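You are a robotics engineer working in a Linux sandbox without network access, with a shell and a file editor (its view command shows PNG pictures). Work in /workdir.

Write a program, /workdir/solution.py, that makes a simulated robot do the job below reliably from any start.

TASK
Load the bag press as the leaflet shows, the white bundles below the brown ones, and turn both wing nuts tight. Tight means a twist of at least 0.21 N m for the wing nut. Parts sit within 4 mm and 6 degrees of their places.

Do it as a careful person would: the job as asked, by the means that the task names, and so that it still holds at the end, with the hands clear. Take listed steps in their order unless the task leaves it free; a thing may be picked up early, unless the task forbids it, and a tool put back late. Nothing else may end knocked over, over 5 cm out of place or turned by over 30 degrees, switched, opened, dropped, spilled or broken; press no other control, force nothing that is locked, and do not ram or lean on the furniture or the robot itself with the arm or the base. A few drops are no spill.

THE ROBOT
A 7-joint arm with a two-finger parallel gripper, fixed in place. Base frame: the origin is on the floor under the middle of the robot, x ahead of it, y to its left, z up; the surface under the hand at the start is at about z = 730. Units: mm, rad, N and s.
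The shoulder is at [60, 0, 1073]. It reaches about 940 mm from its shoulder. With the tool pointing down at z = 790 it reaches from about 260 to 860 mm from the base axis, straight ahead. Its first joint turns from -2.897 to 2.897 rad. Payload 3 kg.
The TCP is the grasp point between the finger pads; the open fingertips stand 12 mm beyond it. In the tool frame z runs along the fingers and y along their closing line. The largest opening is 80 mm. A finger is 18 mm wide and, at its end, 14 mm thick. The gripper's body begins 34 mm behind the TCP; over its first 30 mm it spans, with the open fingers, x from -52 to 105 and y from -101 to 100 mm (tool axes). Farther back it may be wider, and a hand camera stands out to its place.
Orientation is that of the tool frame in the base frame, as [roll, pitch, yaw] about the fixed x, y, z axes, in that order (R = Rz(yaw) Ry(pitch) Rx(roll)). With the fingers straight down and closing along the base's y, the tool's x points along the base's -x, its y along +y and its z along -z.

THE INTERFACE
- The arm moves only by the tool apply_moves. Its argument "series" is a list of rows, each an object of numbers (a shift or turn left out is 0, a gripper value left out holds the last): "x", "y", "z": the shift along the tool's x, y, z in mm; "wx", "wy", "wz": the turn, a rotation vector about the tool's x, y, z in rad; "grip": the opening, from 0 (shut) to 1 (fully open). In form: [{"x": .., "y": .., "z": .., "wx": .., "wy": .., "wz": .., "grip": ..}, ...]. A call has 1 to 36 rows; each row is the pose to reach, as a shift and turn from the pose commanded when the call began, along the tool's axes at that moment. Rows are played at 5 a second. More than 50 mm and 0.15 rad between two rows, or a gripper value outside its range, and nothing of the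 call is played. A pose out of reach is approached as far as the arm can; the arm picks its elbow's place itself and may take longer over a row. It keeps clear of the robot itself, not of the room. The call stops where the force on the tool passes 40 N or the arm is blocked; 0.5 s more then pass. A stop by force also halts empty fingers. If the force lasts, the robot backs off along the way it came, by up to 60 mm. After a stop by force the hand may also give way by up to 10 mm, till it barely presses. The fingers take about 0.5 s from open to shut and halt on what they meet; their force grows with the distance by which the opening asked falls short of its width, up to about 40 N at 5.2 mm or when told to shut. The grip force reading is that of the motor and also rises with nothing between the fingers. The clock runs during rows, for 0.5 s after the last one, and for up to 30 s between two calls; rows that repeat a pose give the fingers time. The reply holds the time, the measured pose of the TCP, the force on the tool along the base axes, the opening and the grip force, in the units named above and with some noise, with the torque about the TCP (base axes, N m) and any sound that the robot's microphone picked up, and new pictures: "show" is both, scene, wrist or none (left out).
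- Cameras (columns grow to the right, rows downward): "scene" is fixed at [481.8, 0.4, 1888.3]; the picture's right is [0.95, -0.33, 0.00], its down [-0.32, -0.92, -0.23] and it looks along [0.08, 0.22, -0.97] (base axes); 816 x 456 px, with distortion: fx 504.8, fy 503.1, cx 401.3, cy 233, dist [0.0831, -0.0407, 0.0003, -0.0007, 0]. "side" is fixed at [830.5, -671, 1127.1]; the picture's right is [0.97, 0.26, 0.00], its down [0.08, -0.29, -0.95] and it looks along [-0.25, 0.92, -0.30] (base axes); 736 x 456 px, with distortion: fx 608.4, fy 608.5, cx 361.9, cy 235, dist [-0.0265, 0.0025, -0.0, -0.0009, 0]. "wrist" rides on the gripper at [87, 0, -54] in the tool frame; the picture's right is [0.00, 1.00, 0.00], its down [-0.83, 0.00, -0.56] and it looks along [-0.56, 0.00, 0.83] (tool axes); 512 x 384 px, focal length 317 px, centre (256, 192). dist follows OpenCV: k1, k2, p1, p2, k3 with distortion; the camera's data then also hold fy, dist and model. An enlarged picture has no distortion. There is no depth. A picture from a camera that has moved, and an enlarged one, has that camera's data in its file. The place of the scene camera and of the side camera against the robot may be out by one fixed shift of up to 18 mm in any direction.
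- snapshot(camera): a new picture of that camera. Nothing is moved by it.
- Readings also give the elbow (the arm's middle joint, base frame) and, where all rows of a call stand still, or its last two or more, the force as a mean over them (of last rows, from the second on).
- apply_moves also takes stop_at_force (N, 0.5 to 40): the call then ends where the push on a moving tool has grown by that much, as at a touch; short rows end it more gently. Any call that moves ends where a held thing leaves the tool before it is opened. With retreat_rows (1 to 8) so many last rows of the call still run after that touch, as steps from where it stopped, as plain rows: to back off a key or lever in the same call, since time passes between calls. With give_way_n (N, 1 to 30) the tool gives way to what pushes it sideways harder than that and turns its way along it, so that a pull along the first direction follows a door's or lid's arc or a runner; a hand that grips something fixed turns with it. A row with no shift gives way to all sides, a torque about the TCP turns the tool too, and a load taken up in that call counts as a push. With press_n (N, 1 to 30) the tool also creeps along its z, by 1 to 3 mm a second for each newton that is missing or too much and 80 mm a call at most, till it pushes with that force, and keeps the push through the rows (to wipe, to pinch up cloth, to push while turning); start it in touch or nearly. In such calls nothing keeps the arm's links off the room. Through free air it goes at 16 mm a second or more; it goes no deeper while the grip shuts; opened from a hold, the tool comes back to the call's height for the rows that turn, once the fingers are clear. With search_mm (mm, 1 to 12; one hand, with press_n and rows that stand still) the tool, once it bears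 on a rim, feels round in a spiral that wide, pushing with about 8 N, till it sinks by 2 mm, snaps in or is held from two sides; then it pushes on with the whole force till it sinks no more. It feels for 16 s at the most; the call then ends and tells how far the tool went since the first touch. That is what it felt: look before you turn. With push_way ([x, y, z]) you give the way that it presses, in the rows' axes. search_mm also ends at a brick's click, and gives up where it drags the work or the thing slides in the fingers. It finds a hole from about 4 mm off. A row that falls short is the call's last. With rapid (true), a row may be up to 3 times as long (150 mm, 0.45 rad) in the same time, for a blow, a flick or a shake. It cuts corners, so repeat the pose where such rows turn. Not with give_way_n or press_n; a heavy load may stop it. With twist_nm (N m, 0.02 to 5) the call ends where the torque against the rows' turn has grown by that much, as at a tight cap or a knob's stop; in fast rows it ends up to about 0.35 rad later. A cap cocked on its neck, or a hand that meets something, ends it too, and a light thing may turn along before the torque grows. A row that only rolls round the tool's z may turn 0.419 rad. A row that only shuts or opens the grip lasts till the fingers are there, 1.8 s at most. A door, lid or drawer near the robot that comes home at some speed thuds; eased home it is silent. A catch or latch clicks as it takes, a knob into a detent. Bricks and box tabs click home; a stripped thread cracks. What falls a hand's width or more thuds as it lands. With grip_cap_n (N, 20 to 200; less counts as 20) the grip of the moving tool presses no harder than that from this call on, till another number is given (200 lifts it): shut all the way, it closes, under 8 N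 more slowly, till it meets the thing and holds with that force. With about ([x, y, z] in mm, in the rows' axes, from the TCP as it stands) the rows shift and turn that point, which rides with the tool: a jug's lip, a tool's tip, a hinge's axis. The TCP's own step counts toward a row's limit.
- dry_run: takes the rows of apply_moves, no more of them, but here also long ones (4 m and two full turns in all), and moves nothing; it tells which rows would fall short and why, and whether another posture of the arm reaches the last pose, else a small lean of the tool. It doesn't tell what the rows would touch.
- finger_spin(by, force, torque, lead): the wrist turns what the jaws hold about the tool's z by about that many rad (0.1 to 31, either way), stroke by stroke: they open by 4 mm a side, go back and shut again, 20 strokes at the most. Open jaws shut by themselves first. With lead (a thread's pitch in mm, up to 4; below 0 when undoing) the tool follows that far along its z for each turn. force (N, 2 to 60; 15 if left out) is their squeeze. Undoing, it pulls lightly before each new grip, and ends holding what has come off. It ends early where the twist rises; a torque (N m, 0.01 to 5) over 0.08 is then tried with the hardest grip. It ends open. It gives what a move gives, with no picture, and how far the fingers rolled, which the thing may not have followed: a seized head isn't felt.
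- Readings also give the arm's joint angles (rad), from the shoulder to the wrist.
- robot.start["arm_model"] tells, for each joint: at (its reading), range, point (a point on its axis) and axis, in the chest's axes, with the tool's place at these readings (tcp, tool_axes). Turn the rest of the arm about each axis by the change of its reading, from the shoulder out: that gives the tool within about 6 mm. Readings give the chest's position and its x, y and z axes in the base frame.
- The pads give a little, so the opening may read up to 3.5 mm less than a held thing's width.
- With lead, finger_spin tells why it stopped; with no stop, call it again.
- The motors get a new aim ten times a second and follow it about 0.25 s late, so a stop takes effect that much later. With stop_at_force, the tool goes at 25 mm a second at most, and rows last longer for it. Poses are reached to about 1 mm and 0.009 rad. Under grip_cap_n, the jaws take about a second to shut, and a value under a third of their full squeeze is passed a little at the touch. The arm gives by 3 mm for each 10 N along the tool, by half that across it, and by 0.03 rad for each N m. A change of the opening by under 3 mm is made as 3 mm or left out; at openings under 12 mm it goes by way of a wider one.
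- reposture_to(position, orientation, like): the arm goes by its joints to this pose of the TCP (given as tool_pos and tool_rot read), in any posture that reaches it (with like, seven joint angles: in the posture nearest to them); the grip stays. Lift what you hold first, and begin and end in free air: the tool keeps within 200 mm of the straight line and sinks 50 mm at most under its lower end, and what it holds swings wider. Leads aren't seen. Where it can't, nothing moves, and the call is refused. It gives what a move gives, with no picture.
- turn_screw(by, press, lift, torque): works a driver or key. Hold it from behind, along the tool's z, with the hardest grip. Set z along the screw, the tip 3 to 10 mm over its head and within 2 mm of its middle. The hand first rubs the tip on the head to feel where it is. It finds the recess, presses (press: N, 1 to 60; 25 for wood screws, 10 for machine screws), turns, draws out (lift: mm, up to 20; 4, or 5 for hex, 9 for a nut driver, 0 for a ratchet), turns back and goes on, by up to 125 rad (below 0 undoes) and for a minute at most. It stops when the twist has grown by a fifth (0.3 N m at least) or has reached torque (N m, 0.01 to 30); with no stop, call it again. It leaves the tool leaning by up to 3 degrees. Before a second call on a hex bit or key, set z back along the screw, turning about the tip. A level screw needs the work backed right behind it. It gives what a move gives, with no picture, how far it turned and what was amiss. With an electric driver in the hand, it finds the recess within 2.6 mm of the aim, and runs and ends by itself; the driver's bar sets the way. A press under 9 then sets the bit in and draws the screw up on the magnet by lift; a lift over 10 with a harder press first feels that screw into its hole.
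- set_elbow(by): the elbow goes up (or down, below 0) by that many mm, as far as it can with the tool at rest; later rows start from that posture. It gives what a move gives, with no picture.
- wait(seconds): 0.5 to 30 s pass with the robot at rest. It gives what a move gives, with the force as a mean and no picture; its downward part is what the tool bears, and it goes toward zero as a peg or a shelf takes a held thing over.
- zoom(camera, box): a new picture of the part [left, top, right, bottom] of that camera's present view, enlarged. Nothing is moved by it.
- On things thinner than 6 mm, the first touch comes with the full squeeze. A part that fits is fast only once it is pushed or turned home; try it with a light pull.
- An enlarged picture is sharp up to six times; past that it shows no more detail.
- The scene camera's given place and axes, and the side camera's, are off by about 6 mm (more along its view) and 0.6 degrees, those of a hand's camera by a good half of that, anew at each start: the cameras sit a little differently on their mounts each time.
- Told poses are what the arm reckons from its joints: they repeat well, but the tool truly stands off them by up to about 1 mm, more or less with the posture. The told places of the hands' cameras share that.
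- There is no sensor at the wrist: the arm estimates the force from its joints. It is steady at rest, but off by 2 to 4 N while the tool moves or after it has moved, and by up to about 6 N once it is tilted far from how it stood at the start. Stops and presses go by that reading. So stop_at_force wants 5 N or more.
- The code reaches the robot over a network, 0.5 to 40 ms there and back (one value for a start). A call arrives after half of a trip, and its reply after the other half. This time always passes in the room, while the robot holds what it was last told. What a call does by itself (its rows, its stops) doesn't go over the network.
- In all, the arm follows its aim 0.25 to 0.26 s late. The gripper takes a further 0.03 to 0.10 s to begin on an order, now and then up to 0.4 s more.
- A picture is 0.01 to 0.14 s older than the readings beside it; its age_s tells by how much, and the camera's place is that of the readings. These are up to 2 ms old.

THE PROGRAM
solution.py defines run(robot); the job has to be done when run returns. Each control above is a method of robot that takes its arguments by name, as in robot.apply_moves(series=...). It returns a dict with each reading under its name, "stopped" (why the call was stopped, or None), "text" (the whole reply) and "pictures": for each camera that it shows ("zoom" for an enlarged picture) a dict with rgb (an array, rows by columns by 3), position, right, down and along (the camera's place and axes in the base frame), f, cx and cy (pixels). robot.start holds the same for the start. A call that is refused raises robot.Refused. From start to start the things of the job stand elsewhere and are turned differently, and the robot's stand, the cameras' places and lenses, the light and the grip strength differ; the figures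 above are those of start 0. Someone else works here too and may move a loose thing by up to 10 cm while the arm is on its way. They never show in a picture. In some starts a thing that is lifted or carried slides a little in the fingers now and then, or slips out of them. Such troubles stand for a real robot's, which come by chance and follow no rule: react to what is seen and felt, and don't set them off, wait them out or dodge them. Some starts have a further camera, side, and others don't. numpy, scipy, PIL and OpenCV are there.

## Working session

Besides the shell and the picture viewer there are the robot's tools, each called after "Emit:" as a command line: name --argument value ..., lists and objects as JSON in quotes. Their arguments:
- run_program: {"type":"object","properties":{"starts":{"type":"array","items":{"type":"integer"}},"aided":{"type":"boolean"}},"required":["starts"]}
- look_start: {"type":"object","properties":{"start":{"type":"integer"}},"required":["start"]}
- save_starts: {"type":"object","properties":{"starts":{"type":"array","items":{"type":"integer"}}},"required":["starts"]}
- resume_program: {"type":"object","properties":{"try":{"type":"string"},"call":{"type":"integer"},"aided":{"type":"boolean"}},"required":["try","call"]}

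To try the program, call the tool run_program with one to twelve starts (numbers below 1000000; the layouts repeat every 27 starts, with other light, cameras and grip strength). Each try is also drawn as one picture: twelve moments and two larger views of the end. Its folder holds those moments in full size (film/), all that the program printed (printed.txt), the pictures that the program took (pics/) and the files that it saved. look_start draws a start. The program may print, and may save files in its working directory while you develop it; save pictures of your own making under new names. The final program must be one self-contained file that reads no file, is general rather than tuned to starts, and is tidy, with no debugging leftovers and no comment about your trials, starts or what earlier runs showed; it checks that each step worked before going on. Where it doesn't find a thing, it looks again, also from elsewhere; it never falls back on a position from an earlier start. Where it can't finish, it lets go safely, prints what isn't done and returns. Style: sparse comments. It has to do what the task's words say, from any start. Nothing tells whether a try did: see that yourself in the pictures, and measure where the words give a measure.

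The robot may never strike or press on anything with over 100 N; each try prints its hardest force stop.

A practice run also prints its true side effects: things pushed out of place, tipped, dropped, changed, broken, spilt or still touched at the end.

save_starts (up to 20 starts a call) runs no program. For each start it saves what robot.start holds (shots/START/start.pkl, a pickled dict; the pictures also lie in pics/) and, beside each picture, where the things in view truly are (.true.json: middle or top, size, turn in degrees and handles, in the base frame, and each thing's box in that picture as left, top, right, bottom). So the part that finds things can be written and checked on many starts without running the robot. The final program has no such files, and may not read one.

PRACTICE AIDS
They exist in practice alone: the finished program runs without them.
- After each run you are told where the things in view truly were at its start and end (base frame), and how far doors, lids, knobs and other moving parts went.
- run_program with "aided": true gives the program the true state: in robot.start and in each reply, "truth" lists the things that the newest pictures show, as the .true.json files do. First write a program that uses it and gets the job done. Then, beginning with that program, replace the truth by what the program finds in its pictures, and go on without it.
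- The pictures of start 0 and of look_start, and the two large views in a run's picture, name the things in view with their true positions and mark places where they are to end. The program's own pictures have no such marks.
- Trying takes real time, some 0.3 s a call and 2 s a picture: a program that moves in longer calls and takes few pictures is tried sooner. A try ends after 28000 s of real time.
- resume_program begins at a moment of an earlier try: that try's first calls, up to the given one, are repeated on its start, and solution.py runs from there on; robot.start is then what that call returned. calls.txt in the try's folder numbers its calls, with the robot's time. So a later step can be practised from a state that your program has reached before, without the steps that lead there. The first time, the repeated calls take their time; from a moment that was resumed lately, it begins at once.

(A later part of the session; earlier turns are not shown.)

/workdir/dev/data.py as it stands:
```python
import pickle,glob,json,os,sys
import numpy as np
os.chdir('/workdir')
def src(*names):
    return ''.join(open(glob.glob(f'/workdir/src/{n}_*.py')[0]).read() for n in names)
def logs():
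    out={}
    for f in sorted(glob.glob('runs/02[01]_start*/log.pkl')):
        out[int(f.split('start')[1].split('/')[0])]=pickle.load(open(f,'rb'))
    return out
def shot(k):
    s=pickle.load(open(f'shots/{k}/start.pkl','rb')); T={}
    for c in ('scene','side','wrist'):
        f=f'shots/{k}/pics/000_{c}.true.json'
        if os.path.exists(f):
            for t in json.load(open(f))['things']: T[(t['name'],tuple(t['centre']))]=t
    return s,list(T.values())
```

```bash
cd /workdir && cat src/i_eyes.py
```

```text
# ---------------------------------------------------------------- looking

def outline_of(kind):
    return {"washer": washer_outline, "nut": nut_outline}.get(kind, lambda eye: slab_outline(kind, eye))


def stands(nut):
    return tilt_of(nut) < radians(25)


def lies_level(nut):
    """With both wing tips at one height."""
    return tilt_of(nut) > radians(78) and abs(nut.pose.R[2, 1]) < 0.15


class Eyes:
    def __init__(self, robot, hand):
        self.hand, self.arm, self.plan, self.room = hand, hand.arm, hand.plan, hand.room
        self.chain, self.wrist = self.arm.chain, self.plan.camera
        self.scene = Camera(robot, "scene")
        first = View(robot.start["pictures"]["scene"])
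        self.middle = first.on_level(first.middle, TABLE)
        self.table_tone = None
        self.skews = cycle((0, 0.4, -0.4))

    def park(self, other_side=False):
        """Takes the arm out of the scene camera's way."""
        middle = self.chain.azimuth(self.room.bed.p if self.room.bed else self.middle)
        side = -1 if (middle > 0) != other_side else 1
        azimuth = np.clip(middle + side * radians(82), -radians(105), radians(105))
        self.hand.fly(Pose(self.chain.polar(azimuth, 340, TABLE + 350), hand_at(azimuth + pi)), 80)

    def wanted(self):
        """How many of each slab lie about."""
        placed = [part.kind for part in self.room.press()]
        return {kind: (ORDER.count(kind) or 1) - placed.count(kind) for kind in COLOUR_OF}

    def likely(self, view):
        """Tells things that may be parts from what only looks like one. Small ones may have bounced far."""
        room = self.room

        def test(thing):
            on_table = room.area is None or room.inside(thing.pose.p) > (-100 if thing.kind in COLOUR_OF else -250)
            in_reach = 260 < self.chain.radius(thing.pose.p) < 960
            stayed = thing.kind != "rest" or all(length(rest.pose.p - thing.pose.p) < 30 for rest in room.of("rest"))
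            return on_table and in_reach and stayed and not room.hidden(middle_of(thing), view.pose.p)

        return test

    def read_scene(self, view):
        room, likely = self.room, self.likely(view)
        slabs = find_all_slabs(view, self.middle, 900, 3, self.wanted(), likely, 0.25)
        room.things = (find_leaflet(view, self.middle) or room.of("leaflet")) + slabs
        room.things += filter(likely, find_metal(view, self.middle, 900, 2, room.things + room.press()))

    def survey(self, other_side=False):
        self.park(other_side)
        view = self.scene.snapshot()
        self.read_scene(view)
        return view

    def slabs_in(self, view, middle):
        return find_all_slabs(view, middle, 330, 2, self.wanted(), self.likely(view), 0.5)

    def wide_views(self, point, turns):
        """From about these headings, taken against the way from the robot to the point."""
        for turn in turns:
            angles = [self.chain.azimuth(point) + turn]
            for pose in islice(self.plan.viewpoints(at_height(point, TABLE + 120), angles, 90), 1):
                self.hand.fly(pose, 80)
                yield self.wrist.snapshot()

    def look_around(self, point, turn=pi):
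        room = self.room
        for view in self.wide_views(point, [turn]):
            for slab in self.slabs_in(view, point):
                room.add(slab)
            metal = find_metal(view, point, 300, 1.25, room.things + room.press())
            for beam in (part for part in room.press() if part.kind == "beam"):
                on_top = find_metal(view, beam.pose.p, 150, 1.25, [], room.seat(0)[2])
                metal += [thing for thing in on_top if over(beam, thing.pose.p, 0)]
            studs = view.project([room.stud(-1), room.stud(1)])
            for thing in filter(self.likely(view), metal):
                apart = np.linalg.norm(studs - view.project(middle_of(thing)), axis=1).min() > 20
                if apart and clearance(middle_of(thing), room.of("washer", "nut")) > 8:
                    room.add(thing)

    def get_bearings(self):
        """Finds the press and the parts, and calibrates both cameras on them."""
        room = self.room
        room.things, room.bed, room.area = [], None, None
        self.scene.base = self.wrist.base = self.wrist.mount = frame()
        for other_side in (False, True):
            scene = self.survey(other_side)
            if room.of("bed"):
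                break
        else:
            raise Trouble("the press isn't to be found")
        seen = [thing for thing in room.things if thing.kind in COLOUR_OF]
        room.bed = rough = room.of("bed")[0].pose
        room.things = room.of("leaflet")
        views = self.calibrate()
        self.table_tone = views[0].table_tone()
        pairs = [(rough.p, room.bed.p)]
        for view in views:
            for slab, old in product(self.slabs_in(view, room.bed.p), seen):
                if slab.kind == old.kind and length(slab.pose.p - room.bed.p - old.pose.p + rough.p) < 20:
                    pairs.append((old.pose.p, slab.pose.p))
        self.register(scene, pairs)
        self.read_scene(self.scene.corrected(scene))
        room.mark_area(Plan(scene, room.bed.p, 1000, TABLE, 4), self.chain.shoulder)

    def register(self, view, pairs):
        """Shifts, turns and raises the scene camera so that it sees things where they were measured."""
        seen, measured = (np.array([complex(*p[:2]) for p in side]) for side in zip(*pairs))
        a, b = seen - seen.mean(), measured - measured.mean()
        gain = (np.vdot(a, b) + 1e4) / (np.vdot(a, a) + 1e4)
        eye, R = view.told.p, yawed(np.angle(gain))
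        foot = measured.mean() + gain * (complex(*eye[:2]) - seen.mean())
        self.scene.base = Pose(np.array([foot.real, foot.imag, TABLE + abs(gain) * (eye[2] - TABLE)]) - R @ eye, R)

    def along_bed(self):
        """Both headings, the handier first."""
        bed = self.room.bed
        return sorted((bed.yaw, bed.yaw + pi), key=lambda angle: self.plan.roll_to(Pose(bed.p, hand_at(angle))))

    def calibrate(self):
        """Looks at the studs from far and near, and from opposite sides; gives two wide views of the bed."""
        arm, room, wrist = self.arm, self.room, self.wrist
        wide, looks, offsets, skew = [], [], [], next(self.skews)

        def look(end):
            view = wrist.zoom(room.stud(end), 22)
            looks.append((end, view))
            offsets.append(view.told.p - (arm.pose @ wrist.eye).p)

        for angle in self.chain.azimuth(room.bed.p) + skew + np.array([pi, 0]):
            self.hand.fly(Pose(at_height(room.bed.p + 80 * way(angle), TABLE + 290), hand_at(angle)), 80)
            wide.append(wrist.snapshot())
            guesses = [room.bed] + [bed.pose for bed in find_slabs(wide[-1], "bed", room.bed.p, 300, 2, 1)]
            bed, share = max((refit_slab(wide[-1], "bed", guess) for guess in guesses), key=lambda pair: pair[1])
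            if share < 0.35:
                raise Trouble("the press isn't where it seemed to be")
            room.bed = frame(*bed.p[:2], TABLE, room.bed.yaw + wrap(bed.yaw - room.bed.yaw, pi))
            for end in (-1, 1):
                look(end)
        self.adjust(looks, 16, 21)
        self.adjust(looks, 12, 12)
        for angle in np.add(self.along_bed(), skew):
            for end in (-1, 1):
                tip = room.stud(end)
                self.hand.fly(Pose(tip + 60 * UP - 45 * way(angle), hand_at(angle)))
                look(end)
                arm.move(Pose(tip + 22 * UP, hand_at(angle)))
                look(end)
        wrist.base = frame(*-np.mean(offsets, axis=0))
        self.adjust(looks, 12, 15)
        self.adjust(looks, 6, 6)
        if self.adjust(looks, 3, 0) < 0.7:
            raise Trouble("the hand's camera couldn't be calibrated")
        return [wrist.corrected(view) for view in wide]

    def adjust(self, looks, reach, depth):
        """Fits the bed's pose and the camera's mount to the looks at the studs; gives the share that agree."""
        bed, wrist = self.room.bed, self.wrist
        sightings = []
        for end, view in looks:
            tip, share = fit_stud(wrist.corrected(view), self.room.stud(end), reach, depth)
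            ray = view.pose.local(tip.p)
            if share > 0.52:
                sightings.append((wrist.base @ view.told, [end * STUD_X, 0, STUD_HEIGHT], ray[:2] / ray[2]))
        spread = np.array([30, 30, 0.7, 0.2, 4, 4, 8, 0.01, 0.01, 0.01])

        def poses(x):
            return bed.lifted_to(TABLE) @ frame(*x[:4]), frame().nudged(x[4:])

        def misses(x):
            placed, mount = poses(x)
            tips = [((told @ mount).local(placed.place(tip)), ray) for told, tip, ray in sightings]
            return np.concatenate([x / spread] + [(tip[:2] - ray * tip[2]) / 0.3 for tip, ray in tips])

        fit = least_squares(misses, np.zeros(10), x_scale=spread, loss="soft_l1", f_scale=2)
        fit = least_squares(misses, fit.x, x_scale=spread, loss="cauchy", f_scale=2)
        self.room.bed, wrist.mount = poses(fit.x)
        return np.sum(0.3 * np.linalg.norm(fit.fun[10:].reshape(-1, 2), axis=1) < 0.8) / len(looks)

    def over_stud(self, end, angle, radius):
        tip = self.room.stud(end)
        self.hand.fly(Pose(tip + 70 * UP - 55 * way(angle), hand_at(angle)), 80)
        return self.wrist.zoom(tip, radius)

    def stud_tip(self, end, angle):
        pose, share = fit_stud(self.over_stud(end, angle, 18), self.room.stud(end), 8)
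        return pose.p if share > 0.55 else None

    def find_bed(self):
        """For when the press has been moved: looks for its topmost long part."""
        room = self.room
        part = [part for part in room.parts if part.kind in ("bed", "board", "beam")][-1]
        angle = self.along_bed()[0]
        self.hand.fly(Pose(at_height(room.bed.p + 40 * way(angle), part.pose.p[2] + TABLE + 320), hand_at(angle)), 80)
        view = self.wrist.snapshot()
        guesses = [room.bed @ part.pose @ frame(yaw=radians(turn)) for turn in range(-44, 45, 2)]
        found = search_edges(view, outline_of(part.kind), guesses, 120, 2)[:4]
        pose, share = max((fit_slab(view, part.kind, pose) for _, pose in found), key=lambda pair: pair[1])
        if share > 0.55:
            room.bed = pose.lifted_to(room.bed.p[2])

    def find_studs(self):
        """Measures again where the press stands."""
        room = self.room
        for _ in range(2):
            angle = self.along_bed()[0]
            a, b = (self.stud_tip(end, angle) for end in (-1, 1))
            if a is not None and b is not None and abs(length(b - a) - 2 * STUD_X) < 2:
                room.bed = Pose(at_height((a + b) / 2, room.bed.p[2]), yawed(heading(b - a)))
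                return
            self.find_bed()
        raise Trouble("the studs aren't to be seen")

    def find_stud(self, end):
        """The same, for work at one stud."""
        room = self.room
        for angle in self.along_bed():
            tip = self.stud_tip(end, angle)
            if tip is not None:
                room.bed = room.bed.shifted(tip - room.stud(end))
                return
            self.find_bed()
        raise Trouble("the stud isn't to be seen")

    def look_along(self, slab, skip=0):
        top = slab.pose.place([0, 0, SIZES[slab.kind][2]])
        angles = slab.pose.yaw, slab.pose.yaw + pi
        poses = list(islice(self.plan.viewpoints(top + UP, angles, SIZES[slab.kind][0] / 2 - 50), skip + 1))
        if not poses:
            raise Trouble(f"there is no place to look at the {slab.kind} from")
        self.hand.fly(poses[-1], 80)
        return self.wrist.snapshot()

    def measure_slab(self, slab):
        """Looks till it is found where it was expected; None if it isn't there."""
        room, failures = self.room, 0
        for _ in range(4):
            room.forget(slab)
            view = self.look_along(slab, failures)
            found = self.slabs_in(view, slab.pose.p)
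            for thing in found:
                room.add(thing)
            near = [thing for thing in found if thing.kind == slab.kind and length(thing.pose.p - slab.pose.p) < 150]
            if not near:
                near = self.by_edges(view, slab)
            if not near:
                failures += 1
                if failures == 2:
                    break
                continue
            expected, slab = slab.pose, min(near, key=lambda thing: length(thing.pose.p - slab.pose.p))
            if length(slab.pose.p - expected.p) < 20 and abs(wrap(slab.pose.yaw - expected.yaw, pi)) < 0.15:
                return slab
        return None

    def by_edges(self, view, slab):
        """Where a slab touches something of its own colour, only its edges tell it."""
        pose, share = refit_slab(view, slab.kind, slab.pose)
        slab = Thing(slab.kind, pose.lifted_to(TABLE), share)
        others = self.room.of(*COLOUR_OF) + self.room.press()
        if share < (0.55 if "bundle" in slab.kind else 0.75) or overlap(slab, others):
            return []
        if not has_colour(view, slab.kind, pose, self.table_tone):
            return []
        self.room.add(slab)
        return [slab]

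    def fallen_slab(self, kind, point):
        """A slab near the point that leans on other things or lies on them, if there is one. Flat ones are noted."""
        room, turns = self.room, np.radians([180, 290, 70])
        others = [thing for thing in room.things if thing.kind in COLOUR_OF and thing.kind != kind]
        others += [part for part in room.press() if part.kind in COLOUR_OF]

        def flat(slab):
            return middle_of(slab)[2] - TABLE - SIZES[kind][2] / 2 + 15 * tilt_of(slab) < 4

        views, looks = list(self.wide_views(point, turns)), 0
        for slab in find_fallen(views, kind, at_height(point, TABLE), room.top(), self.table_tone):
            if slab.score < 0.48 or looks == 3:
                break
            if overlap(slab, others) or not room.may_rest(slab):
                continue
            others.append(slab)
            if not flat(slab):
                looks += 1
                slab = fit_fallen(list(self.wide_views(middle_of(slab), turns)), kind, slab.pose)
            if slab.score > 0.55 and flat(slab):
                room.add(Thing(kind, frame(*slab.pose.p[:2], TABLE, slab.pose.yaw), slab.score))
            elif slab.score > 0.55 and room.may_rest(slab):
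                room.things = [old for old in room.things if old.kind != kind or not over(slab, old.pose.p, 20)]
                return slab
        return None

    def identify(self, view, place):
        """The washer or nut near that place, if there is one."""
        point, floors = middle_of(place), self.room.floors(place.pose.p)
        base = min(floors, key=lambda z: abs(z - place.pose.p[2]))
        things = [Thing("nut", *fit_nut(view, point, 25, base)), Thing("washer", *fit_washer(view, point, 25, floors))]
        things = [thing for thing in things if thing.score > 0.45 and greyness(view, thing, self.table_tone) > 0.45]
        return max(things, key=lambda thing: thing.score, default=None)

    def measure_metal(self, place):
        """Tells a washer from a nut, and measures it from two sides; None if it is neither."""
        room, thing, views = self.room, place, []
        room.forget(place)
        for pose in self.plan.viewpoints(middle_of(place) + 15 * UP):
            if views and pose.apart(self.arm.pose)[1] < 0.5:
                continue
            self.hand.fly(pose, 80)
            views.append(self.wrist.zoom(middle_of(thing), 50))
            if len(views) == 2:
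                break
            thing = self.identify(views[0], place)
            if not thing:
                return None
        if not views:
            return None
        spread = [3, 3, 3, 0.15, 0.15, 0.15 * (thing.kind == "nut")]
        if thing.kind == "nut" and stands(thing):
            # Its sides mirror the table, so its tilt can't be told; it stands flat on its hub.
            floor = min(room.floors(thing.pose.p), key=lambda z: abs(z - thing.pose.p[2]))
            thing.pose = frame(*thing.pose.place(HUB_HEIGHT * UP)[:2], floor, thing.pose.yaw)
            spread = [3, 3, 1, 0, 0, 0.15]
        thing.pose, thing.score = fit_pose(views, outline_of(thing.kind), thing.pose, spread, [4, 3, 2, 1.5, 1, 0.8])
        if thing.score < 0.44 or min(length((thing.pose.p - room.stud(end))[:2]) for end in (-1, 1)) < 6:
            return None
        if tilt_of(thing) < radians(6):
            thing.pose = frame(*thing.pose.p, thing.pose.yaw)
        # Depth is the least certain, so the part is slid along the line of sight onto what it lies on.
        rise = min(np.array(room.floors(middle_of(thing))) - underside(thing), key=abs)
        sight = np.mean([view.pose.p for view in views], axis=0) - middle_of(thing)
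        if abs(rise) < 5.5:
            thing.pose = thing.pose.shifted(sight * rise / sight[2])
        room.add(thing)
        return thing

    def confirm_metal_near(self, slab):
        """A speck on the table may have been taken for a part that is in the way."""
        for place in self.room.obstacles():
            if place in self.room.of("metal") and gaps_to(place.pose.p, slab) < 100:
                self.measure_metal(place)

    def check(self, thing):
        """A last look from close above, which also places a bundle's end more exactly."""
        if thing.kind in COLOUR_OF:
            pose, share = fit_slab(self.wrist.snapshot(), thing.kind, thing.pose)
        else:
            view, spread = self.wrist.zoom(middle_of(thing), 32), [1.5, 1.5, 1.5, 0.03, 0.03, 0.03]
            pose, share = fit_pose([view], outline_of(thing.kind), thing.pose, spread, [3, 2.5, 2, 1.5, 1, 0.7])
        if share < (0.55 if thing.kind in ("board", "beam") else 0.35) or length(pose.p - thing.pose.p) > 3.5:
            raise Trouble(f"the {thing.kind} isn't where it was")
        if "bundle" in thing.kind:
            thing.pose = thing.pose @ frame(thing.pose.local(pose.p)[0])

    def in_hand(self):
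        """Measures how the held thing sits in the fingers, where it may have slid or tilted."""
        held, tool = self.hand.held, self.arm.pose
        if held.kind in COLOUR_OF:
            view, spread, reaches = self.wrist.snapshot(), [0, 1, 3, 0, 0.08, 0.02], [4, 3, 2, 1.2, 0.8, 0.5]
        else:
            tilt = 0.1 if held.kind == "washer" else 0.01
            view, spread, reaches = self.wrist.zoom(tool.p, 28), [2, 2, 2, tilt, tilt, 0], [2.5, 2, 1.5, 1, 0.7, 0.5]
        slides = [frame().nudged([0, 0, z, 0, pitch, 0]) for z, pitch in ((0, 0), (3, 0), (-3, 0), (0, 0.1), (0, -0.1))]
        fits = [fit_pose([view], outline_of(held.kind), tool @ slide @ held.pose, spread, reaches) for slide in slides]
        pose, share = max(fits, key=lambda pair: pair[1] - 0.04 * (pair is not fits[0]))
        if share > (0.48 if held.kind == "nut" else 0.75):
            held.pose = tool.inverse() @ pose
        return share

    def top_slab(self, kind):
        """The best fit of a new slab of this kind on the stack, rated by its short edges."""
        expected = self.room.bed @ frame(z=self.room.top())
        view = self.look_along(Thing(kind, expected))
        guesses = [expected @ frame(yaw=radians(turn)) for turn in range(-30, 31, 2)]
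        _, pose = search_edges(view, outline_of(kind), guesses, 30, 1.2)[0]
        pose, _ = fit_pose([view], outline_of(kind), pose, [4, 4, 1, 0, 0, 0.03], [3, 2, 1.5, 1.2])

        def cross_edges(eye):
            points, tangents = slab_outline(kind, eye)
            across = np.abs(tangents[:, 0]) < 1
            return points[across], tangents[across]

        _, share = fit_pose([view], cross_edges, pose, [0.1, 0, 0, 0, 0, 0], [1.2])
        return Thing(kind, pose, share)

    def washer_on(self, end):
        seat = self.room.seat(end)
        view = self.over_stud(end, self.along_bed()[0], 36)
        pose, share = fit_washer(view, seat, 6, [seat[2]])
        return share > 0.5 and length(pose.p - seat) < 4

    def nut_on(self, end):
        """The nut on a stud, if there is one."""
        room = self.room
        tip = room.stud(end)
        view = self.over_stud(end, self.chain.azimuth(tip) + pi + 1.5, 40)
        guesses = [frame(*tip - depth * UP, radians(turn)) for depth in (3, 7, 11) for turn in range(0, 180, 6)]
        nut = Thing("nut", *best_fit(view, nut_outline, guesses, 8, 0.5, [2, 2, 3, 0, 0, 0.1], 5))
        if nut.score < 0.4 or greyness(view, nut, self.table_tone) < 0.45:
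            return None
        sight = view.pose.p - nut.pose.p
        nut.pose = nut.pose.shifted(sight * (tip[2] - 9 - nut.pose.p[2]) / sight[2])
        room.bed = room.bed.shifted(at_height(nut.pose.p - tip, 0))
        return nut
```

```bash
cd /workdir && cat src/j_job.py
```

```text
# ---------------------------------------------------------------- the job

TWIST = 0.8
LEAD = 1.5
ATTEMPTS = 15


class Job:
    """lost is where the hand last missed or lost a part; fall is a slab that fell and hasn't been seen to."""

    def __init__(self, robot):
        self.arm, self.room = Arm(robot), Room()
        self.chain = self.arm.chain
        self.plan = Planner(self.arm, HandCamera(self.arm), self.room)
        self.hand = Hand(self.arm, self.plan, self.room)
        self.eyes = Eyes(robot, self.hand)
        self.lost = self.fall = None
        self.tries = 0

    def steps(self):
        """Each has a name, an action and a test of its outcome."""
        yield "finding the press", self.eyes.get_bearings, None
        for number, kind in enumerate(ORDER, 1):
            yield f"layer {number} ({kind})", self.lay_slab, partial(self.stacked, number)
        for number, end in enumerate((-1, 1), 1):
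            yield f"washer {number}", partial(self.put_washer, end), partial(self.eyes.washer_on, end)
        for number, end in enumerate((-1, 1), 1):
            yield f"wing nut {number}", partial(self.put_nut, end), partial(self.eyes.nut_on, end)
        yield "tightening the wing nuts", self.tighten, None

    def attempt(self, action, test):
        self.lost, self.tries, reason = None, 0, "it didn't pass its check"
        for snag in self.room.of("snag"):
            self.room.forget(snag)
        while self.tries < ATTEMPTS:
            try:
                action()
                self.lost = None
                if not test:
                    return
            except Trouble as trouble:
                reason = trouble
                self.tries += 4 * isinstance(trouble, Missing)
                self.recover()
            with suppress(Trouble):
                if test and test():
                    return
            self.tries += 1
        raise Trouble(reason)

    def recover(self):
        """Ends with the hand empty and up; what it held goes back where it was taken."""
        arm, hand = self.arm, self.hand
        with suppress(Trouble):
            if hand.held and hand.holds():
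                hand.set_down(hand.grasp.tool)
        self.lost = at_height(arm.pose.p, TABLE)
        if hand.held and hand.held.kind in COLOUR_OF:
            self.fall = Thing(hand.held.kind, arm.pose @ hand.held.pose)
        if hand.held and hand.holds():
            arm.lower(TABLE + 16, 7)
            hand.release()
        hand.held = None
        with suppress(Trouble):
            hand.rise()
        arm.grip(80)

    def search_points(self):
        azimuth = self.chain.azimuth(self.room.bed.p)
        points = [self.chain.polar(azimuth + radians(turn), radius, TABLE)
                  for turn, radius in product(range(-54, 55, 27), (400, 620))]
        return [point for point in points if self.room.inside(point) > -120]

    def searches(self, kind, near):
        """Ever wider ways to look for a part."""
        eyes, bed = self.eyes, self.room.bed.p
        if near is not None:
            eyes.look_around(near)
        yield
        yield eyes.survey()
        if kind in COLOUR_OF and near is not None:
            yield self.clear_fallen(kind, near)
        for point in self.search_points():
            yield eyes.look_around(point)
        for turn in (0, pi / 2, -pi / 2):
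            yield eyes.look_around(bed, turn)
        yield eyes.survey(other_side=True)
        if kind in COLOUR_OF:
            for point in [bed] + self.search_points():
                yield self.clear_fallen(kind, point)

    def find_slab(self, kind):
        """One that fell comes first, since it may be in the way."""
        def order(slab):
            if self.lost is not None:
                return 0, length(slab.pose.p - self.lost)
            return not self.plan.slab_grasp(slab, slab), self.chain.radius(slab.pose.p)

        for _ in self.searches(kind, self.lost):
            for place in sorted(self.room.of(kind), key=order):
                slab = self.eyes.measure_slab(place)
                if slab:
                    return slab
        raise Missing(f"no {kind} is to be found")

    def find_metal(self, kind, grasp_for):
        room, tried = self.room, []
        rests = room.of("rest")

        def odds(thing):
            on_rest = any(over(rest, thing.pose.p, 5) for rest in rests)
            off_table = max(0, -room.inside(thing.pose.p))
            fallen = self.lost is not None and length(thing.pose.p - self.lost) < 130 and thing.score > 0.22
            return (fallen, thing.kind == kind, off_table < 100, on_rest == (kind == "washer"),
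                    thing.score - off_table / 200)

        near = rests[0].pose.p if self.lost is None and kind == "washer" and rests and not room.of(kind) else self.lost
        for _ in self.searches(kind, near):
            for place in sorted(room.of(kind, "metal"), key=odds, reverse=True):
                if sum(length((place.pose.p - point)[:2]) < 20 for point in tried) < 2:
                    tried.append(place.pose.p)
                    thing = self.eyes.measure_metal(place)
                    if thing and thing.kind == kind and grasp_for(thing):
                        return thing
        raise Missing(f"no {kind} is to be found within reach")

    def pick(self, thing, grasp):
        if not grasp:
            raise Trouble(f"there is no room to get at the {thing.kind}")
        self.hand.hover(grasp, 42 if thing.kind in COLOUR_OF else 32)
        self.eyes.check(thing)
        self.hand.take(thing, grasp)

    def move_slab(self, slab, grasp):
        """Lays it flat in a handy place."""
        hand, plan = self.hand, self.plan
        held = grasp.holding(slab, grasp.tool)
        tool = plan.setting_down(held, grasp.pitch, 70, lambda laid: plan.slab_grasp(laid, slab, 3))
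        self.pick(slab, grasp)
        hand.rise(CARRY + 0.7 * SIZES[slab.kind][0] * abs(slab.pose.R[2, 0]))
        return hand.set_down(tool)

    def clear_fallen(self, kind, point):
        """Gets a slab off what it has fallen on, if there is one near the point."""
        for _ in range(5):
            slab = self.eyes.fallen_slab(kind, point)
            if not slab:
                return
            self.room.things.append(slab)
            try:
                grasp = self.plan.awkward_grasp(slab, slab, lifts=(0, 4))
                if grasp:
                    self.lost = self.move_slab(slab, grasp).pose.p
                    return
                tool, shift = self.plan.pull_down(slab)
                self.hand.pull_down(tool, shift)
                point = self.lost = at_height(slab.pose.p + shift, TABLE)
            finally:
                self.room.forget(slab)
        raise Trouble(f"the fallen {kind} can't be laid flat")

    def pick_slab(self, kind):
        """One that is hard to get at is first slid or moved to a handier place."""
        hand, plan = self.hand, self.plan
        slab, stuck = self.find_slab(kind), False
        for _ in range(8):
            if not plan.slab_grasp(slab, slab):
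                self.eyes.confirm_metal_near(slab)
            if grasp := plan.slab_grasp(slab, slab):
                return self.pick(slab, grasp)
            before, grasp = slab.pose, plan.awkward_grasp(slab, slab)
            slide = None if stuck and grasp else plan.drag(slab, upright=bool(grasp))
            if slide:
                hand.drag(slab, *slide)
            elif grasp:
                slab = self.move_slab(slab, grasp)
            else:
                break
            slab = self.eyes.measure_slab(slab) or self.find_slab(kind)
            stuck = length(slab.pose.p - before.p) < 6
        raise Trouble(f"the {kind} can't be brought into reach")

    def hold_over(self, targets, gap):
        """Brings the held thing over the handiest target, gap above the studs; gives the tool's pose at the target."""
        held = self.hand.held
        targets = [target for target in targets if self.plan.reaches(target @ held.pose.inverse())]
        if not targets:
            raise Trouble("the press is out of reach")
        target = min(targets, key=lambda target: self.plan.roll_to(target @ held.pose.inverse()))
        self.hand.fly(target @ held.pose.inverse())
        if "bundle" not in held.kind:
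            self.eyes.in_hand()
        tool = target @ held.pose.inverse()
        self.arm.settle(tool.shifted((self.room.stud(1)[2] + gap - target.p[2]) * UP))
        return tool

    def put_down(self, z, margin):
        self.arm.lower(z, 8)
        self.hand.check_hold()
        if self.arm.pose.p[2] > z + margin:
            raise Trouble(f"the {self.hand.held.kind} doesn't go down")
        self.arm.ease_off()
        self.hand.release()
        self.hand.rise()

    def after_fall(self):
        """The slab may have landed on other things, and may have shifted the bundle on top of the stack."""
        room = self.room
        for _ in range(3):
            with suppress(Trouble):
                self.clear_fallen(self.fall.kind, at_height(self.fall.pose.p, TABLE))
                break
            self.recover()
        self.fall = None
        if "bundle" in room.parts[-1].kind:
            kind = room.parts.pop().kind
            if not self.slab_laid() and not self.askew(kind):
                self.clear_fallen(kind, room.bed.p)

    def askew(self, kind):
        """A slab that is on the stack but not in its place, if there is one."""
        slabs = (slab for slab in self.room.of(kind) if slab.pose.p[2] > TABLE + 5)
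        return next((slab for slab in slabs if over(self.room.press()[0], slab.pose.p, 0)), None)

    def fetch_far_slabs(self):
        """Those behind the press, before the stack shuts them in."""
        plan = self.plan
        for place in self.room.of(*ORDER):
            behind = plan.far_out(place) and clearance(place.pose.place(skin_of(place.kind)), self.room.press()) < 110
            if behind and not plan.slab_grasp(place, place) and plan.awkward_grasp(place, place):
                slab = self.eyes.measure_slab(place)
                if slab and (grasp := plan.awkward_grasp(slab, slab)):
                    self.move_slab(slab, grasp)

    def lay_slab(self):
        room = self.room
        if self.fall:
            self.after_fall()
        elif not self.tries:
            self.fetch_far_slabs()
        elif self.lost is not None and self.tries % 3 == 0:
            self.clear_fallen(ORDER[room.layers()], self.lost)
        kind = ORDER[room.layers()]
        if slab := self.askew(kind):
            room.forget(slab)
            self.pick(slab, self.plan.slab_grasp(slab, None))
        else:
            self.pick_slab(kind)
        tool = self.hold_over([room.bed @ frame(z=room.top(), yaw=end) for end in (0, pi)], 4)
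        self.put_down(tool.p[2] - 2, 7 if "bundle" in kind else 5)

    def stacked(self, number):
        return self.slab_laid() and self.room.layers() == number

    def slab_laid(self):
        """Whether the next layer is in its place; if so, it counts as part of the press from now on."""
        room = self.room
        kind = ORDER[room.layers()]
        self.eyes.find_studs()
        slab = self.eyes.top_slab(kind)
        if slab.score < (0.38 if self.lost is None else 0.5):
            return False
        pose = room.bed.inverse() @ slab.pose
        if length(pose.p[:2]) > (2.9 if "bundle" in kind else 3.5) or abs(wrap(pose.yaw, pi)) > radians(2.5):
            room.add(Thing(kind, slab.pose.lifted_to(room.seat(0)[2] + 1)))
            return False
        room.things = [thing for thing in room.things if not over(slab, thing.pose.p, 0)]
        room.parts.append(Thing(kind, frame(z=room.top())))
        return True

    def put_washer(self, end):
        self.eyes.find_stud(end)
        washer = self.find_metal("washer", self.plan.washer_grasp)
        self.pick(washer, self.plan.washer_grasp(washer))
        tool = self.hold_over([Pose(self.room.seat(end), yawed(radians(turn))) for turn in range(0, 360, 15)], 3)
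        self.put_down(tool.p[2] + 1, 4)

    def raise_nut(self, nut, grasp):
        """Tips a nut up as far as the hand can; one that leans on its wings is only laid flat."""
        hand = self.hand
        self.pick(nut, grasp)
        turn = tilt_of(nut) - radians(88) if tilt_of(nut) > radians(100) else radians(75)
        pitch = np.clip(grasp.pitch - np.sign(grasp.pitch) * turn, radians(-28), radians(45))
        return hand.set_down(self.plan.setting_down(hand.held, pitch, 64, self.plan.suits_nut))

    def stand_nut(self):
        """Gets a nut upright on the table, by way of a handier place where need be."""
        hand, plan = self.hand, self.plan
        nut = self.find_metal("nut", plan.loose_grasp)
        for _ in range(8):
            if stands(nut) and (grasp := plan.standing_grasp(nut)):
                return nut, grasp
            if lies_level(nut) and (grasp := plan.raising_grasp(nut, nut)):
                nut = self.raise_nut(nut, grasp)
            else:
                grasp = plan.loose_grasp(nut)
                self.pick(nut, grasp)
                nut = hand.set_down(plan.setting_down(hand.held, grasp.pitch, 64, plan.suits_nut))
            self.lost = nut.pose.p
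            nut = self.eyes.measure_metal(nut)
            if not nut or nut.kind != "nut":
                nut = self.find_metal("nut", plan.loose_grasp)
        raise Trouble("the nut won't stand")

    def start_nut(self, end):
        arm, hand, room = self.arm, self.hand, self.room
        self.eyes.find_stud(end)
        self.pick(*self.stand_nut())
        tip = room.stud(end)
        wound_back = hand_at(self.chain.azimuth(tip) + pi + 3.1)
        tool = self.hold_over([Pose(tip, yawed(heading(wound_back @ hand.held.pose.R[:, 0])))], 3)
        arm.lower(tool.p[2] - 4, 7)
        hand.check_hold()
        arm.roll(4.9, 0, 0.25, press_n=6)
        threaded = arm.pose
        arm.play([threaded.shifted(pull * UP) for pull in (1, 2, 3, 4, 4)])
        if arm.pose.p[2] > threaded.p[2] + 1.4:
            raise Trouble("the nut doesn't take on the thread")
        arm.move(threaded.shifted(UP))
        room.parts.append(Thing("metal", room.bed.inverse() @ Pose(tip + 3 * UP, room.bed.R)))
        hand.release()
        hand.rise()

    def put_nut(self, end):
        if not self.eyes.nut_on(end):
            self.start_nut(end)
        self.screw(end, 5, 0.4)

    def grip_hub(self):
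        """Tries a little higher where the fingertips close on the washer."""
        arm = self.arm
        for _ in range(3):
            if 15 < arm.grip(0, grip_cap_n=200) < 24:
                return
            arm.grip(62)
            arm.move(arm.aim.shifted(2 * UP))
        raise Trouble("the grip missed the nut's hub")

    def screw(self, end, strokes, step):
        """Turns a nut by its hub, half a turn a stroke; tells whether it stood firm against the twist."""
        arm, chain = self.arm, self.chain
        nut = self.eyes.nut_on(end)
        if not nut:
            self.eyes.find_bed()
            raise Trouble("the nut isn't on its stud")
        grip = at_height(nut.pose.p, self.room.seat(end)[2] + SIZES["washer"][2] + 14.5)
        tools = [Pose(grip, hand_at(nut.pose.yaw + side * pi / 2)) for side in (-1, 1)]
        tool = min(tools, key=lambda tool: (chain.solve(tool, 0.15) is None, chain.roll_of(tool)))
        self.hand.fly(tool, 62)
        arm.settle(tool.shifted(28 * UP))
        if not arm.lower(grip[2], 8) and arm.pose.p[2] > grip[2] + 3:
            raise Trouble("the hand met something over the nut")
        for left in reversed(range(strokes)):
            self.grip_hub()
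            start = arm.joints[6]
            angle = min(pi, chain.high[6] - 0.2 - start)
            sink = LEAD * angle / (2 * pi)
            free = arm.roll(angle, sink, step, twist_nm=TWIST)
            rolled = arm.joints[6] - start
            arm.grip(62)
            if not free or not left:
                break
            arm.roll(-pi, -sink, 0.41)
        self.hand.rise()
        # The fingers may slide on the hub till they bear on the wings, so only a look tells if the nut turned.
        after = not free and rolled < 1.2 and self.eyes.nut_on(end)
        return bool(after) and abs(wrap(after.pose.yaw - nut.pose.yaw, pi)) < radians(4)

    def tighten(self):
        """By turns, till both nuts stand firm one after the other."""
        before = False
        for end in (-1, 1) * 14:
            firm = self.screw(end, 1, 0.15)
            if firm and before:
                return
            before = firm
        raise Trouble("the nuts don't get tight")


def run(robot):
    job = Job(robot)
    steps = list(job.steps())
    for done, (name, action, test) in enumerate(steps):
        try:
            job.attempt(action, test)
        except (Trouble, robot.Refused) as trouble:
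            print(f"Stopped at {name}: {trouble}. Not done: {', '.join(step[0] for step in steps[done:])}.")
            break
    with suppress(Trouble, robot.Refused):
        job.recover()
        job.eyes.park()
```

```bash
cd /workdir && ls runs/051_start1095 && dev/lg 051_start1095 | tail -70; cat runs/051_start1095/printed.txt
```

```text
calls.txt
film
film.png
log.txt
pics
printed.txt
solution.py
< measure_metal nut<94.1 726.9 739.0 -163.1/88.1/-89.6>0.79
= slabs_in . [459.5, 21.8, 730.0] -> []
= look_around [459.5, 21.8, 730.0] metal<452.0 -29.4 730.0 0.0>0.42 metal<522.0 -105.7 730.0 0.0>0.41 metal<494.5 -88.2 730.0 0.0>0.19
> measure_metal metal<452.0 -29.4 730.0 0.0>0.42 #743
. fit_nut [<469.5 -68.8 740.0 152.2/71.3/89.9> 0.44]
. fit_washer [<472.2 -53.3 730.0 0.0/-0.0/-0.0> 0.17]
= identify . metal<452.0 -29.4 730.0 0.0>0.42
> measure_metal metal<522.0 -105.7 730.0 0.0>0.41 #745
. fit_nut [<499.7 -103.1 739.5 117.1/70.5/71.1> 0.48]
. fit_washer [<526.4 -107.8 730.0 0.0> 0.16]
. greyness 1.00
= identify . metal<522.0 -105.7 730.0 0.0>0.41 -> nut<499.7 -103.1 739.5 117.1/70.5/71.1>0.48
> measure_metal metal<494.5 -88.2 730.0 0.0>0.19 #751
. fit_nut [<476.5 -92.2 739.6 121.2/65.2/74.8> 0.46]
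. fit_washer [<504.4 -89.7 730.0 -0.0/0.0/-0.0> 0.19]
. greyness 1.00
= identify . metal<494.5 -88.2 730.0 0.0>0.19 -> nut<476.5 -92.2 739.6 121.2/65.2/74.8>0.46
= slabs_in . [679.2, 33.8, 730.0] -> []
= look_around [679.2, 33.8, 730.0]
= slabs_in . [406.1, 200.8, 730.0] -> []
= look_around [406.1, 200.8, 730.0]
= slabs_in . [596.4, 311.2, 730.0] -> []
= look_around [596.4, 311.2, 730.0]
= look_around [277.2, 336.0, 730.0]
= slabs_in . [396.7, 520.7, 730.0] -> [rest<243.1 601.8 730.0 137.2>0.55]
= look_around [396.7, 520.7, 730.0]
= slabs_in . [101.1, 397.9, 730.0] -> [rest<244.4 600.6 730.0 137.3>0.73]
= look_around [101.1, 397.9, 730.0] metal<33.6 386.7 730.0 0.0>0.38
> measure_metal metal<33.6 386.7 730.0 0.0>0.38 #769
. fit_nut [<21.0 396.1 740.1 -169.9/68.3/51.3> 0.40]
. fit_washer [<6.1 406.0 730.0 0.0> 0.18]
= identify . metal<33.6 386.7 730.0 0.0>0.38
= slabs_in . [123.6, 616.8, 730.0] -> [rest<244.4 600.7 730.0 136.9>0.66]
= look_around [123.6, 616.8, 730.0]
= slabs_in . [-163.3, 578.4, 730.0] -> []
= look_around [-163.3, 578.4, 730.0] metal<-132.1 542.1 730.0 0.0>0.27 metal<-89.6 513.4 730.0 0.0>0.21
> measure_metal metal<-132.1 542.1 730.0 0.0>0.27 #777
. fit_nut [<-131.6 519.5 737.5 126.0/55.2/79.1> 0.46]
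. fit_washer [<-114.8 524.3 730.0 -0.0/0.0/-0.0> 0.21]
. greyness 1.00
= identify . metal<-132.1 542.1 730.0 0.0>0.27 -> nut<-131.6 519.5 737.5 126.0/55.2/79.1>0.46
> measure_metal metal<-89.6 513.4 730.0 0.0>0.21 #783
. fit_nut [<-104.4 498.0 739.2 120.5/67.5/74.4> 0.46]
. fit_washer [<-78.6 496.3 730.0 0.0/-0.0/-0.0> 0.21]
. greyness 1.00
= identify . metal<-89.6 513.4 730.0 0.0>0.21 -> nut<-104.4 498.0 739.2 120.5/67.5/74.4>0.46
= look_around [308.6, 384.5, 730.1] 0
= look_around [308.6, 384.5, 730.1] 1.57
= look_around [308.6, 384.5, 730.1] -1.57
= read_scene . leaflet<609.4 542.4 730.0 -46.6>0.97 rest<245.0 599.7 730.0 137.1>0.74 metal<341.4 504.4 730.0 0.0>0.50 metal<99.4 716.4 730.0 0.0>0.50 metal<153.4 630.4 7
> measure_metal metal<99.4 716.4 730.0 0.0>0.50 #789
. fit_nut [<94.1 726.9 739.1 -5.5/88.2/68.9> 0.76]
. fit_washer [<90.5 724.1 730.0 -0.0/-0.0/0.0> 0.14]
. greyness 1.00
= identify . metal<99.4 716.4 730.0 0.0>0.50 -> nut<94.1 726.9 739.1 -5.5/88.2/68.9>0.76
< measure_metal nut<94.2 726.9 739.0 13.7/85.1/89.2>0.77
> measure_metal metal<71.4 700.4 730.0 0.0>0.17 #794
. fit_nut [<93.7 726.5 739.7 -152.9/87.5/-80.9> 0.71]
. fit_washer [<83.6 715.6 730.0 -0.0/0.0/-0.0> 0.15]
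. greyness 1.00
= identify . metal<71.4 700.4 730.0 0.0>0.17 -> nut<93.7 726.5 739.7 -152.9/87.5/-80.9>0.71
< measure_metal nut<94.2 726.9 739.0 -156.0/88.7/-82.5>0.80
!! put_washer no washer is to be found within reach
> recover #800
= grip 80 -> 79.80 <71.2 700.1 924.4 h-21.1/0.2> F [-2.2, 1.0, 0.3] T 0.04 op 79.80 
. fit_washer [<385.3 460.0 860.1 0.0/-0.0/-0.0> 0.16]
= washer_on 1 -> False
> recover #805
= grip 80 -> 79.80 <425.3 498.5 941.9 h-135.5/-0.1> F [-1.0, -0.1, -1.1] T -0.06 op 79.80 
END calls 809 cpu 184.51 time 1209.70
Stopped at washer 2: no washer is to be found within reach. Not done: washer 2, wing nut 1, wing nut 2, tightening the wing nuts.
calls 809 troubles: hold_over row 5: the held thing left the tool | check the board isn't where it was | hold_over the beam slipped out | hold_over row 4: the held thing left the tool | put_washer no washer is to be found within reach | put_washer no washer is to be found within reach | put_washer no washer is to be found within reach
```

```bash
cd /workdir && cat dev/runlog.py dev/trace.py; for r in runs/051_*; do echo $r; grep -c -E 'leant|blocked' $r/log.txt; cat $r/printed.txt | cut -c1-300; done
```

```text
exec(open('/workdir/dev/data.py').read()); exec(src('a','b','c','d','e','f'))
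import re
from PIL import Image
np.set_printoptions(precision=2,suppress=True,linewidth=200)
def P(s):
    a=s.split(); return Pose(np.array(a[:3],float),Rotation.from_euler('ZYX',[float(x) for x in a[3].split('/')],degrees=True).as_matrix())
class Run:
    def __init__(s,name):
        s.dir=glob.glob(f'runs/{name}')[0]; s.lines=[l.strip() for l in open(s.dir+'/log.txt')]
        a=[l for l in s.lines if l.startswith('= adjust')][-1]; s.bed,s.mount,s.base=[P(x) for x in re.findall(r'<([^>]*)>',a.split('->')[1])]
        s.files=dict(zip([int(l.split()[1][1:]) for l in s.lines if l.startswith('pic #')],sorted((f for f in glob.glob(s.dir+'/pics/*.png') if '/000_' not in f),key=lambda f:int(f.split('/')[-1].split('_')[0]))))
        r=[l for l in s.lines if l.startswith('= register')]
        s.scene=P(re.findall(r'<([^>]*)>',r[-1].split('->')[1])[0]) if r else frame()
    def view(s,n):
        f=s.files[n]; pic=json.load(open(f[:-3]+'json')); pic['rgb']=np.array(Image.open(f).convert('RGB'))
        v=View(pic); v.raw=pic['rgb']; v.pose=s.scene@v.told if 'scene' in f else s.base@v.told@s.mount
        return v
    def pic_before(s,i):
        while not s.lines[i].startswith('pic #'): i-=1
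        return int(s.lines[i].split()[1][1:])
    def table(s):
        return s.view([int(l.split()[1][1:]) for l in s.lines if l.startswith('pic #') and 'wrist' in l][1]).table_tone()
def draw(v,pose,outline,s=1,im=None):
    if im is None: im=cv2.resize(v.raw,None,fx=s,fy=s,interpolation=cv2.INTER_CUBIC)
    for u in v.project(pose.place(outline(pose.local(v.pose.p))[0])): cv2.circle(im,tuple(int(c) for c in np.round((u+.5)*s-.5)),1,(255,0,255),-1)
    return im
def sheet(ims,cols,out='tmp/m1.png',scale=1):
    ims=[cv2.resize(i,None,fx=scale,fy=scale,interpolation=cv2.INTER_AREA) for i in ims]; ims+=[ims[0]*0]*(-len(ims)%cols)
    Image.fromarray(np.vstack([np.hstack(ims[i:i+cols]) for i in range(0,len(ims),cols)])).save(out)


# ======== dev trace
import traceback as _tb, time as _time, pickle as _pickle
_LOG=open('log.txt','w'); _D=[0]; _N=[0]; _P=[0]; _JOB=[None]; _TRUTH=[None]
def _f(x):
    if isinstance(x,Pose):
        e=Rotation.from_matrix(x.R)
        if x.R[2,2]<-.5: s='h%.1f/%.1f'%(math.degrees(x.yaw),math.degrees(math.asin(x.R[2,0])))
        else: s='%.1f/%.1f/%.1f'%tuple(e.as_euler('ZYX',degrees=True))
        return '<%.1f %.1f %.1f %s>'%(*x.p,s)
    if isinstance(x,Thing): return '%s%s%.2f'%(x.kind,_f(x.pose),x.score)
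    if isinstance(x,Grasp): return 'G%s%d'%(_f(x.tool),x.opening)
    if isinstance(x,np.ndarray): return str(np.round(x,1).tolist()) if x.size<8 else 'arr'
    if isinstance(x,(list,tuple)): return '['+' '.join(_f(y) for y in x[:4])+(' +%d'%(len(x)-4) if len(x)>4 else '')+']'
    if isinstance(x,(float,np.floating)): return '%.2f'%x
    if isinstance(x,(str,int,bool,np.bool_)) or x is None: return str(x)
    return '.'
def say(*a): _LOG.write('  '*_D[0]+' '.join(x if isinstance(x,str) else _f(x) for x in a)+'\n'); _LOG.flush()
def _wrap(owner,name,deep=True,after=None):
    fn=getattr(owner,name) if owner else globals()[name]
    def w(*a,**k):
        b=a[1:] if owner else a
        if deep: say('>',name,*b,'#%d'%_N[0]); _D[0]+=1
        try: r=fn(*a,**k)
        except Trouble as e:
            if deep: _D[0]-=1
            if not getattr(e,'said',0): say('!!',name,str(e)); e.said=1
            raise
        if deep: _D[0]-=1
        if not deep: say('=',name,*b,'->',r,*(after(a[0]) if after else ()))
        elif r is not None or after: say('<',name,r,*(after(a[0]) if after else ()))
        return r
    if owner: setattr(owner,name,w)
    else: globals()[name]=w
for _n in 'lay_slab slab_laid after_fall clear_fallen move_slab put_washer put_nut start_nut raise_nut stand_nut screw tighten recover pick hold_over'.split():
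    if hasattr(Job,_n): _wrap(Job,_n)
for _n in 'take set_down drag pull_down'.split(): _wrap(Hand,_n)
for _n in 'get_bearings measure_slab measure_metal check fallen_slab'.split(): _wrap(Eyes,_n)
for _n in 'top_slab nut_on slabs_in washer_on identify stud_tip'.split(): _wrap(Eyes,_n,False)
_wrap(Eyes,'adjust',False,lambda s:(s.room.bed,s.wrist.mount,s.wrist.base))
_wrap(Eyes,'register',False,lambda s:(s.scene.base,))
_wrap(Eyes,'look_around',False,lambda s:tuple(s.room.of('metal')))
_ff=find_fallen
def find_fallen(*a):
    r=_ff(*a); d=[]
    for t in r:
        if all(length(t.pose.p-o.pose.p)>15 for o in d): d.append(t)
    say('. find_fallen',*d[:4])
    if _TRUTH[0]: say('. truth',*['%s yaw %s tilt %s'%(t['centre'],t['yaw'],t['tilt']) for t in _TRUTH[0].values() if _NAME.get(t['name'])==a[1]])
    return r
_ih=Eyes.in_hand
def _ih2(s):
    a=s.hand.held.pose; r=_ih(s); say('= in_hand',s.hand.held.kind,s.hand.held.pose.p-a.p,np.degrees(turn_between(a.R,s.hand.held.pose.R)),r); return r
Eyes.in_hand=_ih2
def _after(name,who,show):
    fn=globals()[name]
    def w(*a):
        import sys
        r=fn(*a)
        if sys._getframe(1).f_code.co_name in who: say('.',name,show(r))
        return r
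    globals()[name]=w
_after('fit_stud',['stud_tip'],lambda r:r[1]); _after('fit_washer',['washer_on','identify'],lambda r:r); _after('fit_nut',['identify'],lambda r:r); _after('best_fit',['nut_on'],lambda r:r); _after('greyness',['nut_on','<listcomp>','identify'],lambda r:r)
_pl=Arm.play
def _pl2(s,*a,**k):
    import sys
    r=_pl(s,*a,**k)
    if sys._getframe(1).f_code.co_name=='start_nut': say('= pull',*_st(s))
    return r
Arm.play=_pl2
_wrap(Eyes,'find_bed',False,lambda s:(s.room.bed,))
_wrap(Eyes,'find_studs',False,lambda s:(s.room.bed,))
_wrap(Eyes,'read_scene',False,lambda s:tuple(s.room.things))
_st=lambda s:(s.pose,'F',np.array(s.reply['force']),'T',s.reply['ft_torque'][2],'op',s.opening,str(s.reply['stopped'] or '')[15:45])
for _n in 'lower roll grip'.split(): _wrap(Arm,_n,False,_st)
_wrap(Arm,'settle',False,lambda s:(s.pose,))
_wrap(Planner,'drag',False)
_fp=fit_pose
def fit_pose(views,outline,guess,spread,reaches):
    r=_fp(views,outline,guess,spread,reaches)
    import sys
    if sys._getframe(1).f_code.co_name=='check' or sys._getframe(2).f_code.co_name=='check': say('fit',guess.inverse()@r[0],r[1])
    return r
_NAME={'press bed':'bed','white bag bundle':'white bundle','brown bag bundle':'brown bundle','press board':'board','press beam':'beam','wing nut':'nut'}
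class _Robot:
    def __init__(s,r): s._r=r; s.start=r.start; s.Refused=r.Refused
    def __getattr__(s,n):
        fn=getattr(s._r,n)
        def w(**k):
            o=fn(**k); _N[0]+=1
            if n in('snapshot','zoom'):
                say('pic #%d %s'%(_N[0],k['camera']))
                j=_JOB[0]; T=o.get('truth')
                if T: _TRUTH[0]={i:t for i,t in enumerate(T)}
                import sys
                if T and sys._getframe(3).f_code.co_name=='nut_on':
                    m=j.arm.pose.p
                    say('  truth stud',*[np.array(min((t for t in T if t['name']==x),key=lambda t:length(np.array(t['centre'])-m),default={'centre':[0]})['centre']) for x in('wing nut','washer')])
                if T and j and j.hand.held:
                    mine=j.arm.pose@j.hand.held.pose; m=middle_of(Thing(j.hand.held.kind,mine))
                    t=min(T,key=lambda t:length(np.array(t['centre'])-m)); say('  truth held',t['name'],(np.array(t['centre'])-m)@j.arm.pose.R,wrap(t['yaw']-math.degrees(mine.yaw),180),t['tilt'])
            if n=='reposture_to': say('reposture #%d'%_N[0])
            if o.get('stopped') and not(k.get('stop_at_force') or k.get('twist_nm')): say('STOP #%d'%_N[0],str(o['stopped']))
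            for key in set(o)-set(s.start)-{'truth','mean force','stops so far','stops so far 1',*[x for x in o if x.startswith(('stopped','stops so'))],"joints allow a turn about the tool's z of"}:
                if n=='apply_moves': say('key',key,str(o[key])[:80])
            return o
        return w
_init=Job.__init__
def _i(s,r): _init(s,r); _JOB[0]=s
Job.__init__=_i
_run=run
def run(robot):
    t=_time.process_time()
    try: _run(_Robot(robot))
    except Exception: say(_tb.format_exc()); print(_tb.format_exc()[-600:])
    say('END calls',_N[0],'cpu',_time.process_time()-t,'time',_JOB[0].arm.reply['time_s'])
    print('calls',_N[0],'troubles:',' | '.join(l.strip()[3:].replace('stopped in row','row').split(';')[0][:60] for l in open('log.txt') if l.strip().startswith('!!'))[:500])
    if 'truth' in robot.start:
        T=robot.snapshot(camera='scene')['truth']; b=[t for t in T if t['name']=='press bed']
        if b:
            B=Pose(at_height(b[0]['centre'],0),yawed(radians(b[0]['yaw'])))
            say('FINAL',' '.join('%s(%.0f,%.0f,%.0f,%.0f)'%(_NAME.get(t['name'],t['name'])[:3],*B.local(t['centre']),wrap(t['yaw']-b[0]['yaw'],180)*(t['size'][0]>100)) for t in sorted(T,key=lambda t:t['centre'][2]) if t['name'] not in('press bed','washer rest','leaflet')))
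_dr=Planner.drag
def _dr2(s,slab,upright):
    r=_dr(s,slab,upright)
    if r is None:
        say('room',*s.room.things)
        _pickle.dump(([(t.kind,t.pose.p,t.pose.R,t.score) for t in s.room.things],s.room.area,s.room.bed.p,s.room.bed.R,len(s.room.parts)),open('room%d.pkl'%_N[0],'wb'))
    return r
Planner.drag=_dr2
runs/051_start1082
0
calls 831 troubles: check the white bundle isn't where it was | hold_over the washer slipped out | hold_over the washer slipped out
runs/051_start1083
0
Stopped at layer 7 (brown bundle): no brown bundle is to be found. Not done: layer 7 (brown bundle), layer 8 (beam), washer 1, washer 2, wing nut 1, wing nut 2, tightening the wing nuts.
calls 820 troubles: check the board isn't where it was | hold_over row 8: the held thing left the tool | lay_slab no brown bundle is to be found | lay_slab no brown bundle is to be found | lay_slab no brown bundle is to be found
runs/051_start1084
0
calls 942 troubles: hold_over the nut slipped out | stand_nut no nut is to be found within reach | stand_nut no nut is to be found within reach
runs/051_start1085
0
calls 898 troubles: lay_slab the board doesn't go down | check the board isn't where it was | hold_over the board slipped out | hold_over the beam slipped out
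runs/051_start1087
0
calls 748 troubles: 
runs/051_start1088
0
calls 679 troubles: 
runs/051_start1090
0
calls 706 troubles: 
runs/051_start1093
0
calls 933 troubles: stand_nut the nut won't stand
runs/051_start1095
0
Stopped at washer 2: no washer is to be found within reach. Not done: washer 2, wing nut 1, wing nut 2, tightening the wing nuts.
calls 809 troubles: hold_over row 5: the held thing left the tool | check the board isn't where it was | hold_over the beam slipped out | hold_over row 4: the held thing left the tool | put_washer no washer is to be found within reach | put_washer no washer is to be found within reach | put_washer n
runs/051_start1099
0
calls 790 troubles: check the white bundle isn't where it was
runs/051_start1100
0
calls 731 troubles: drag the fingers found nothing to press on
runs/051_start1107
0
calls 714 troubles: 
```

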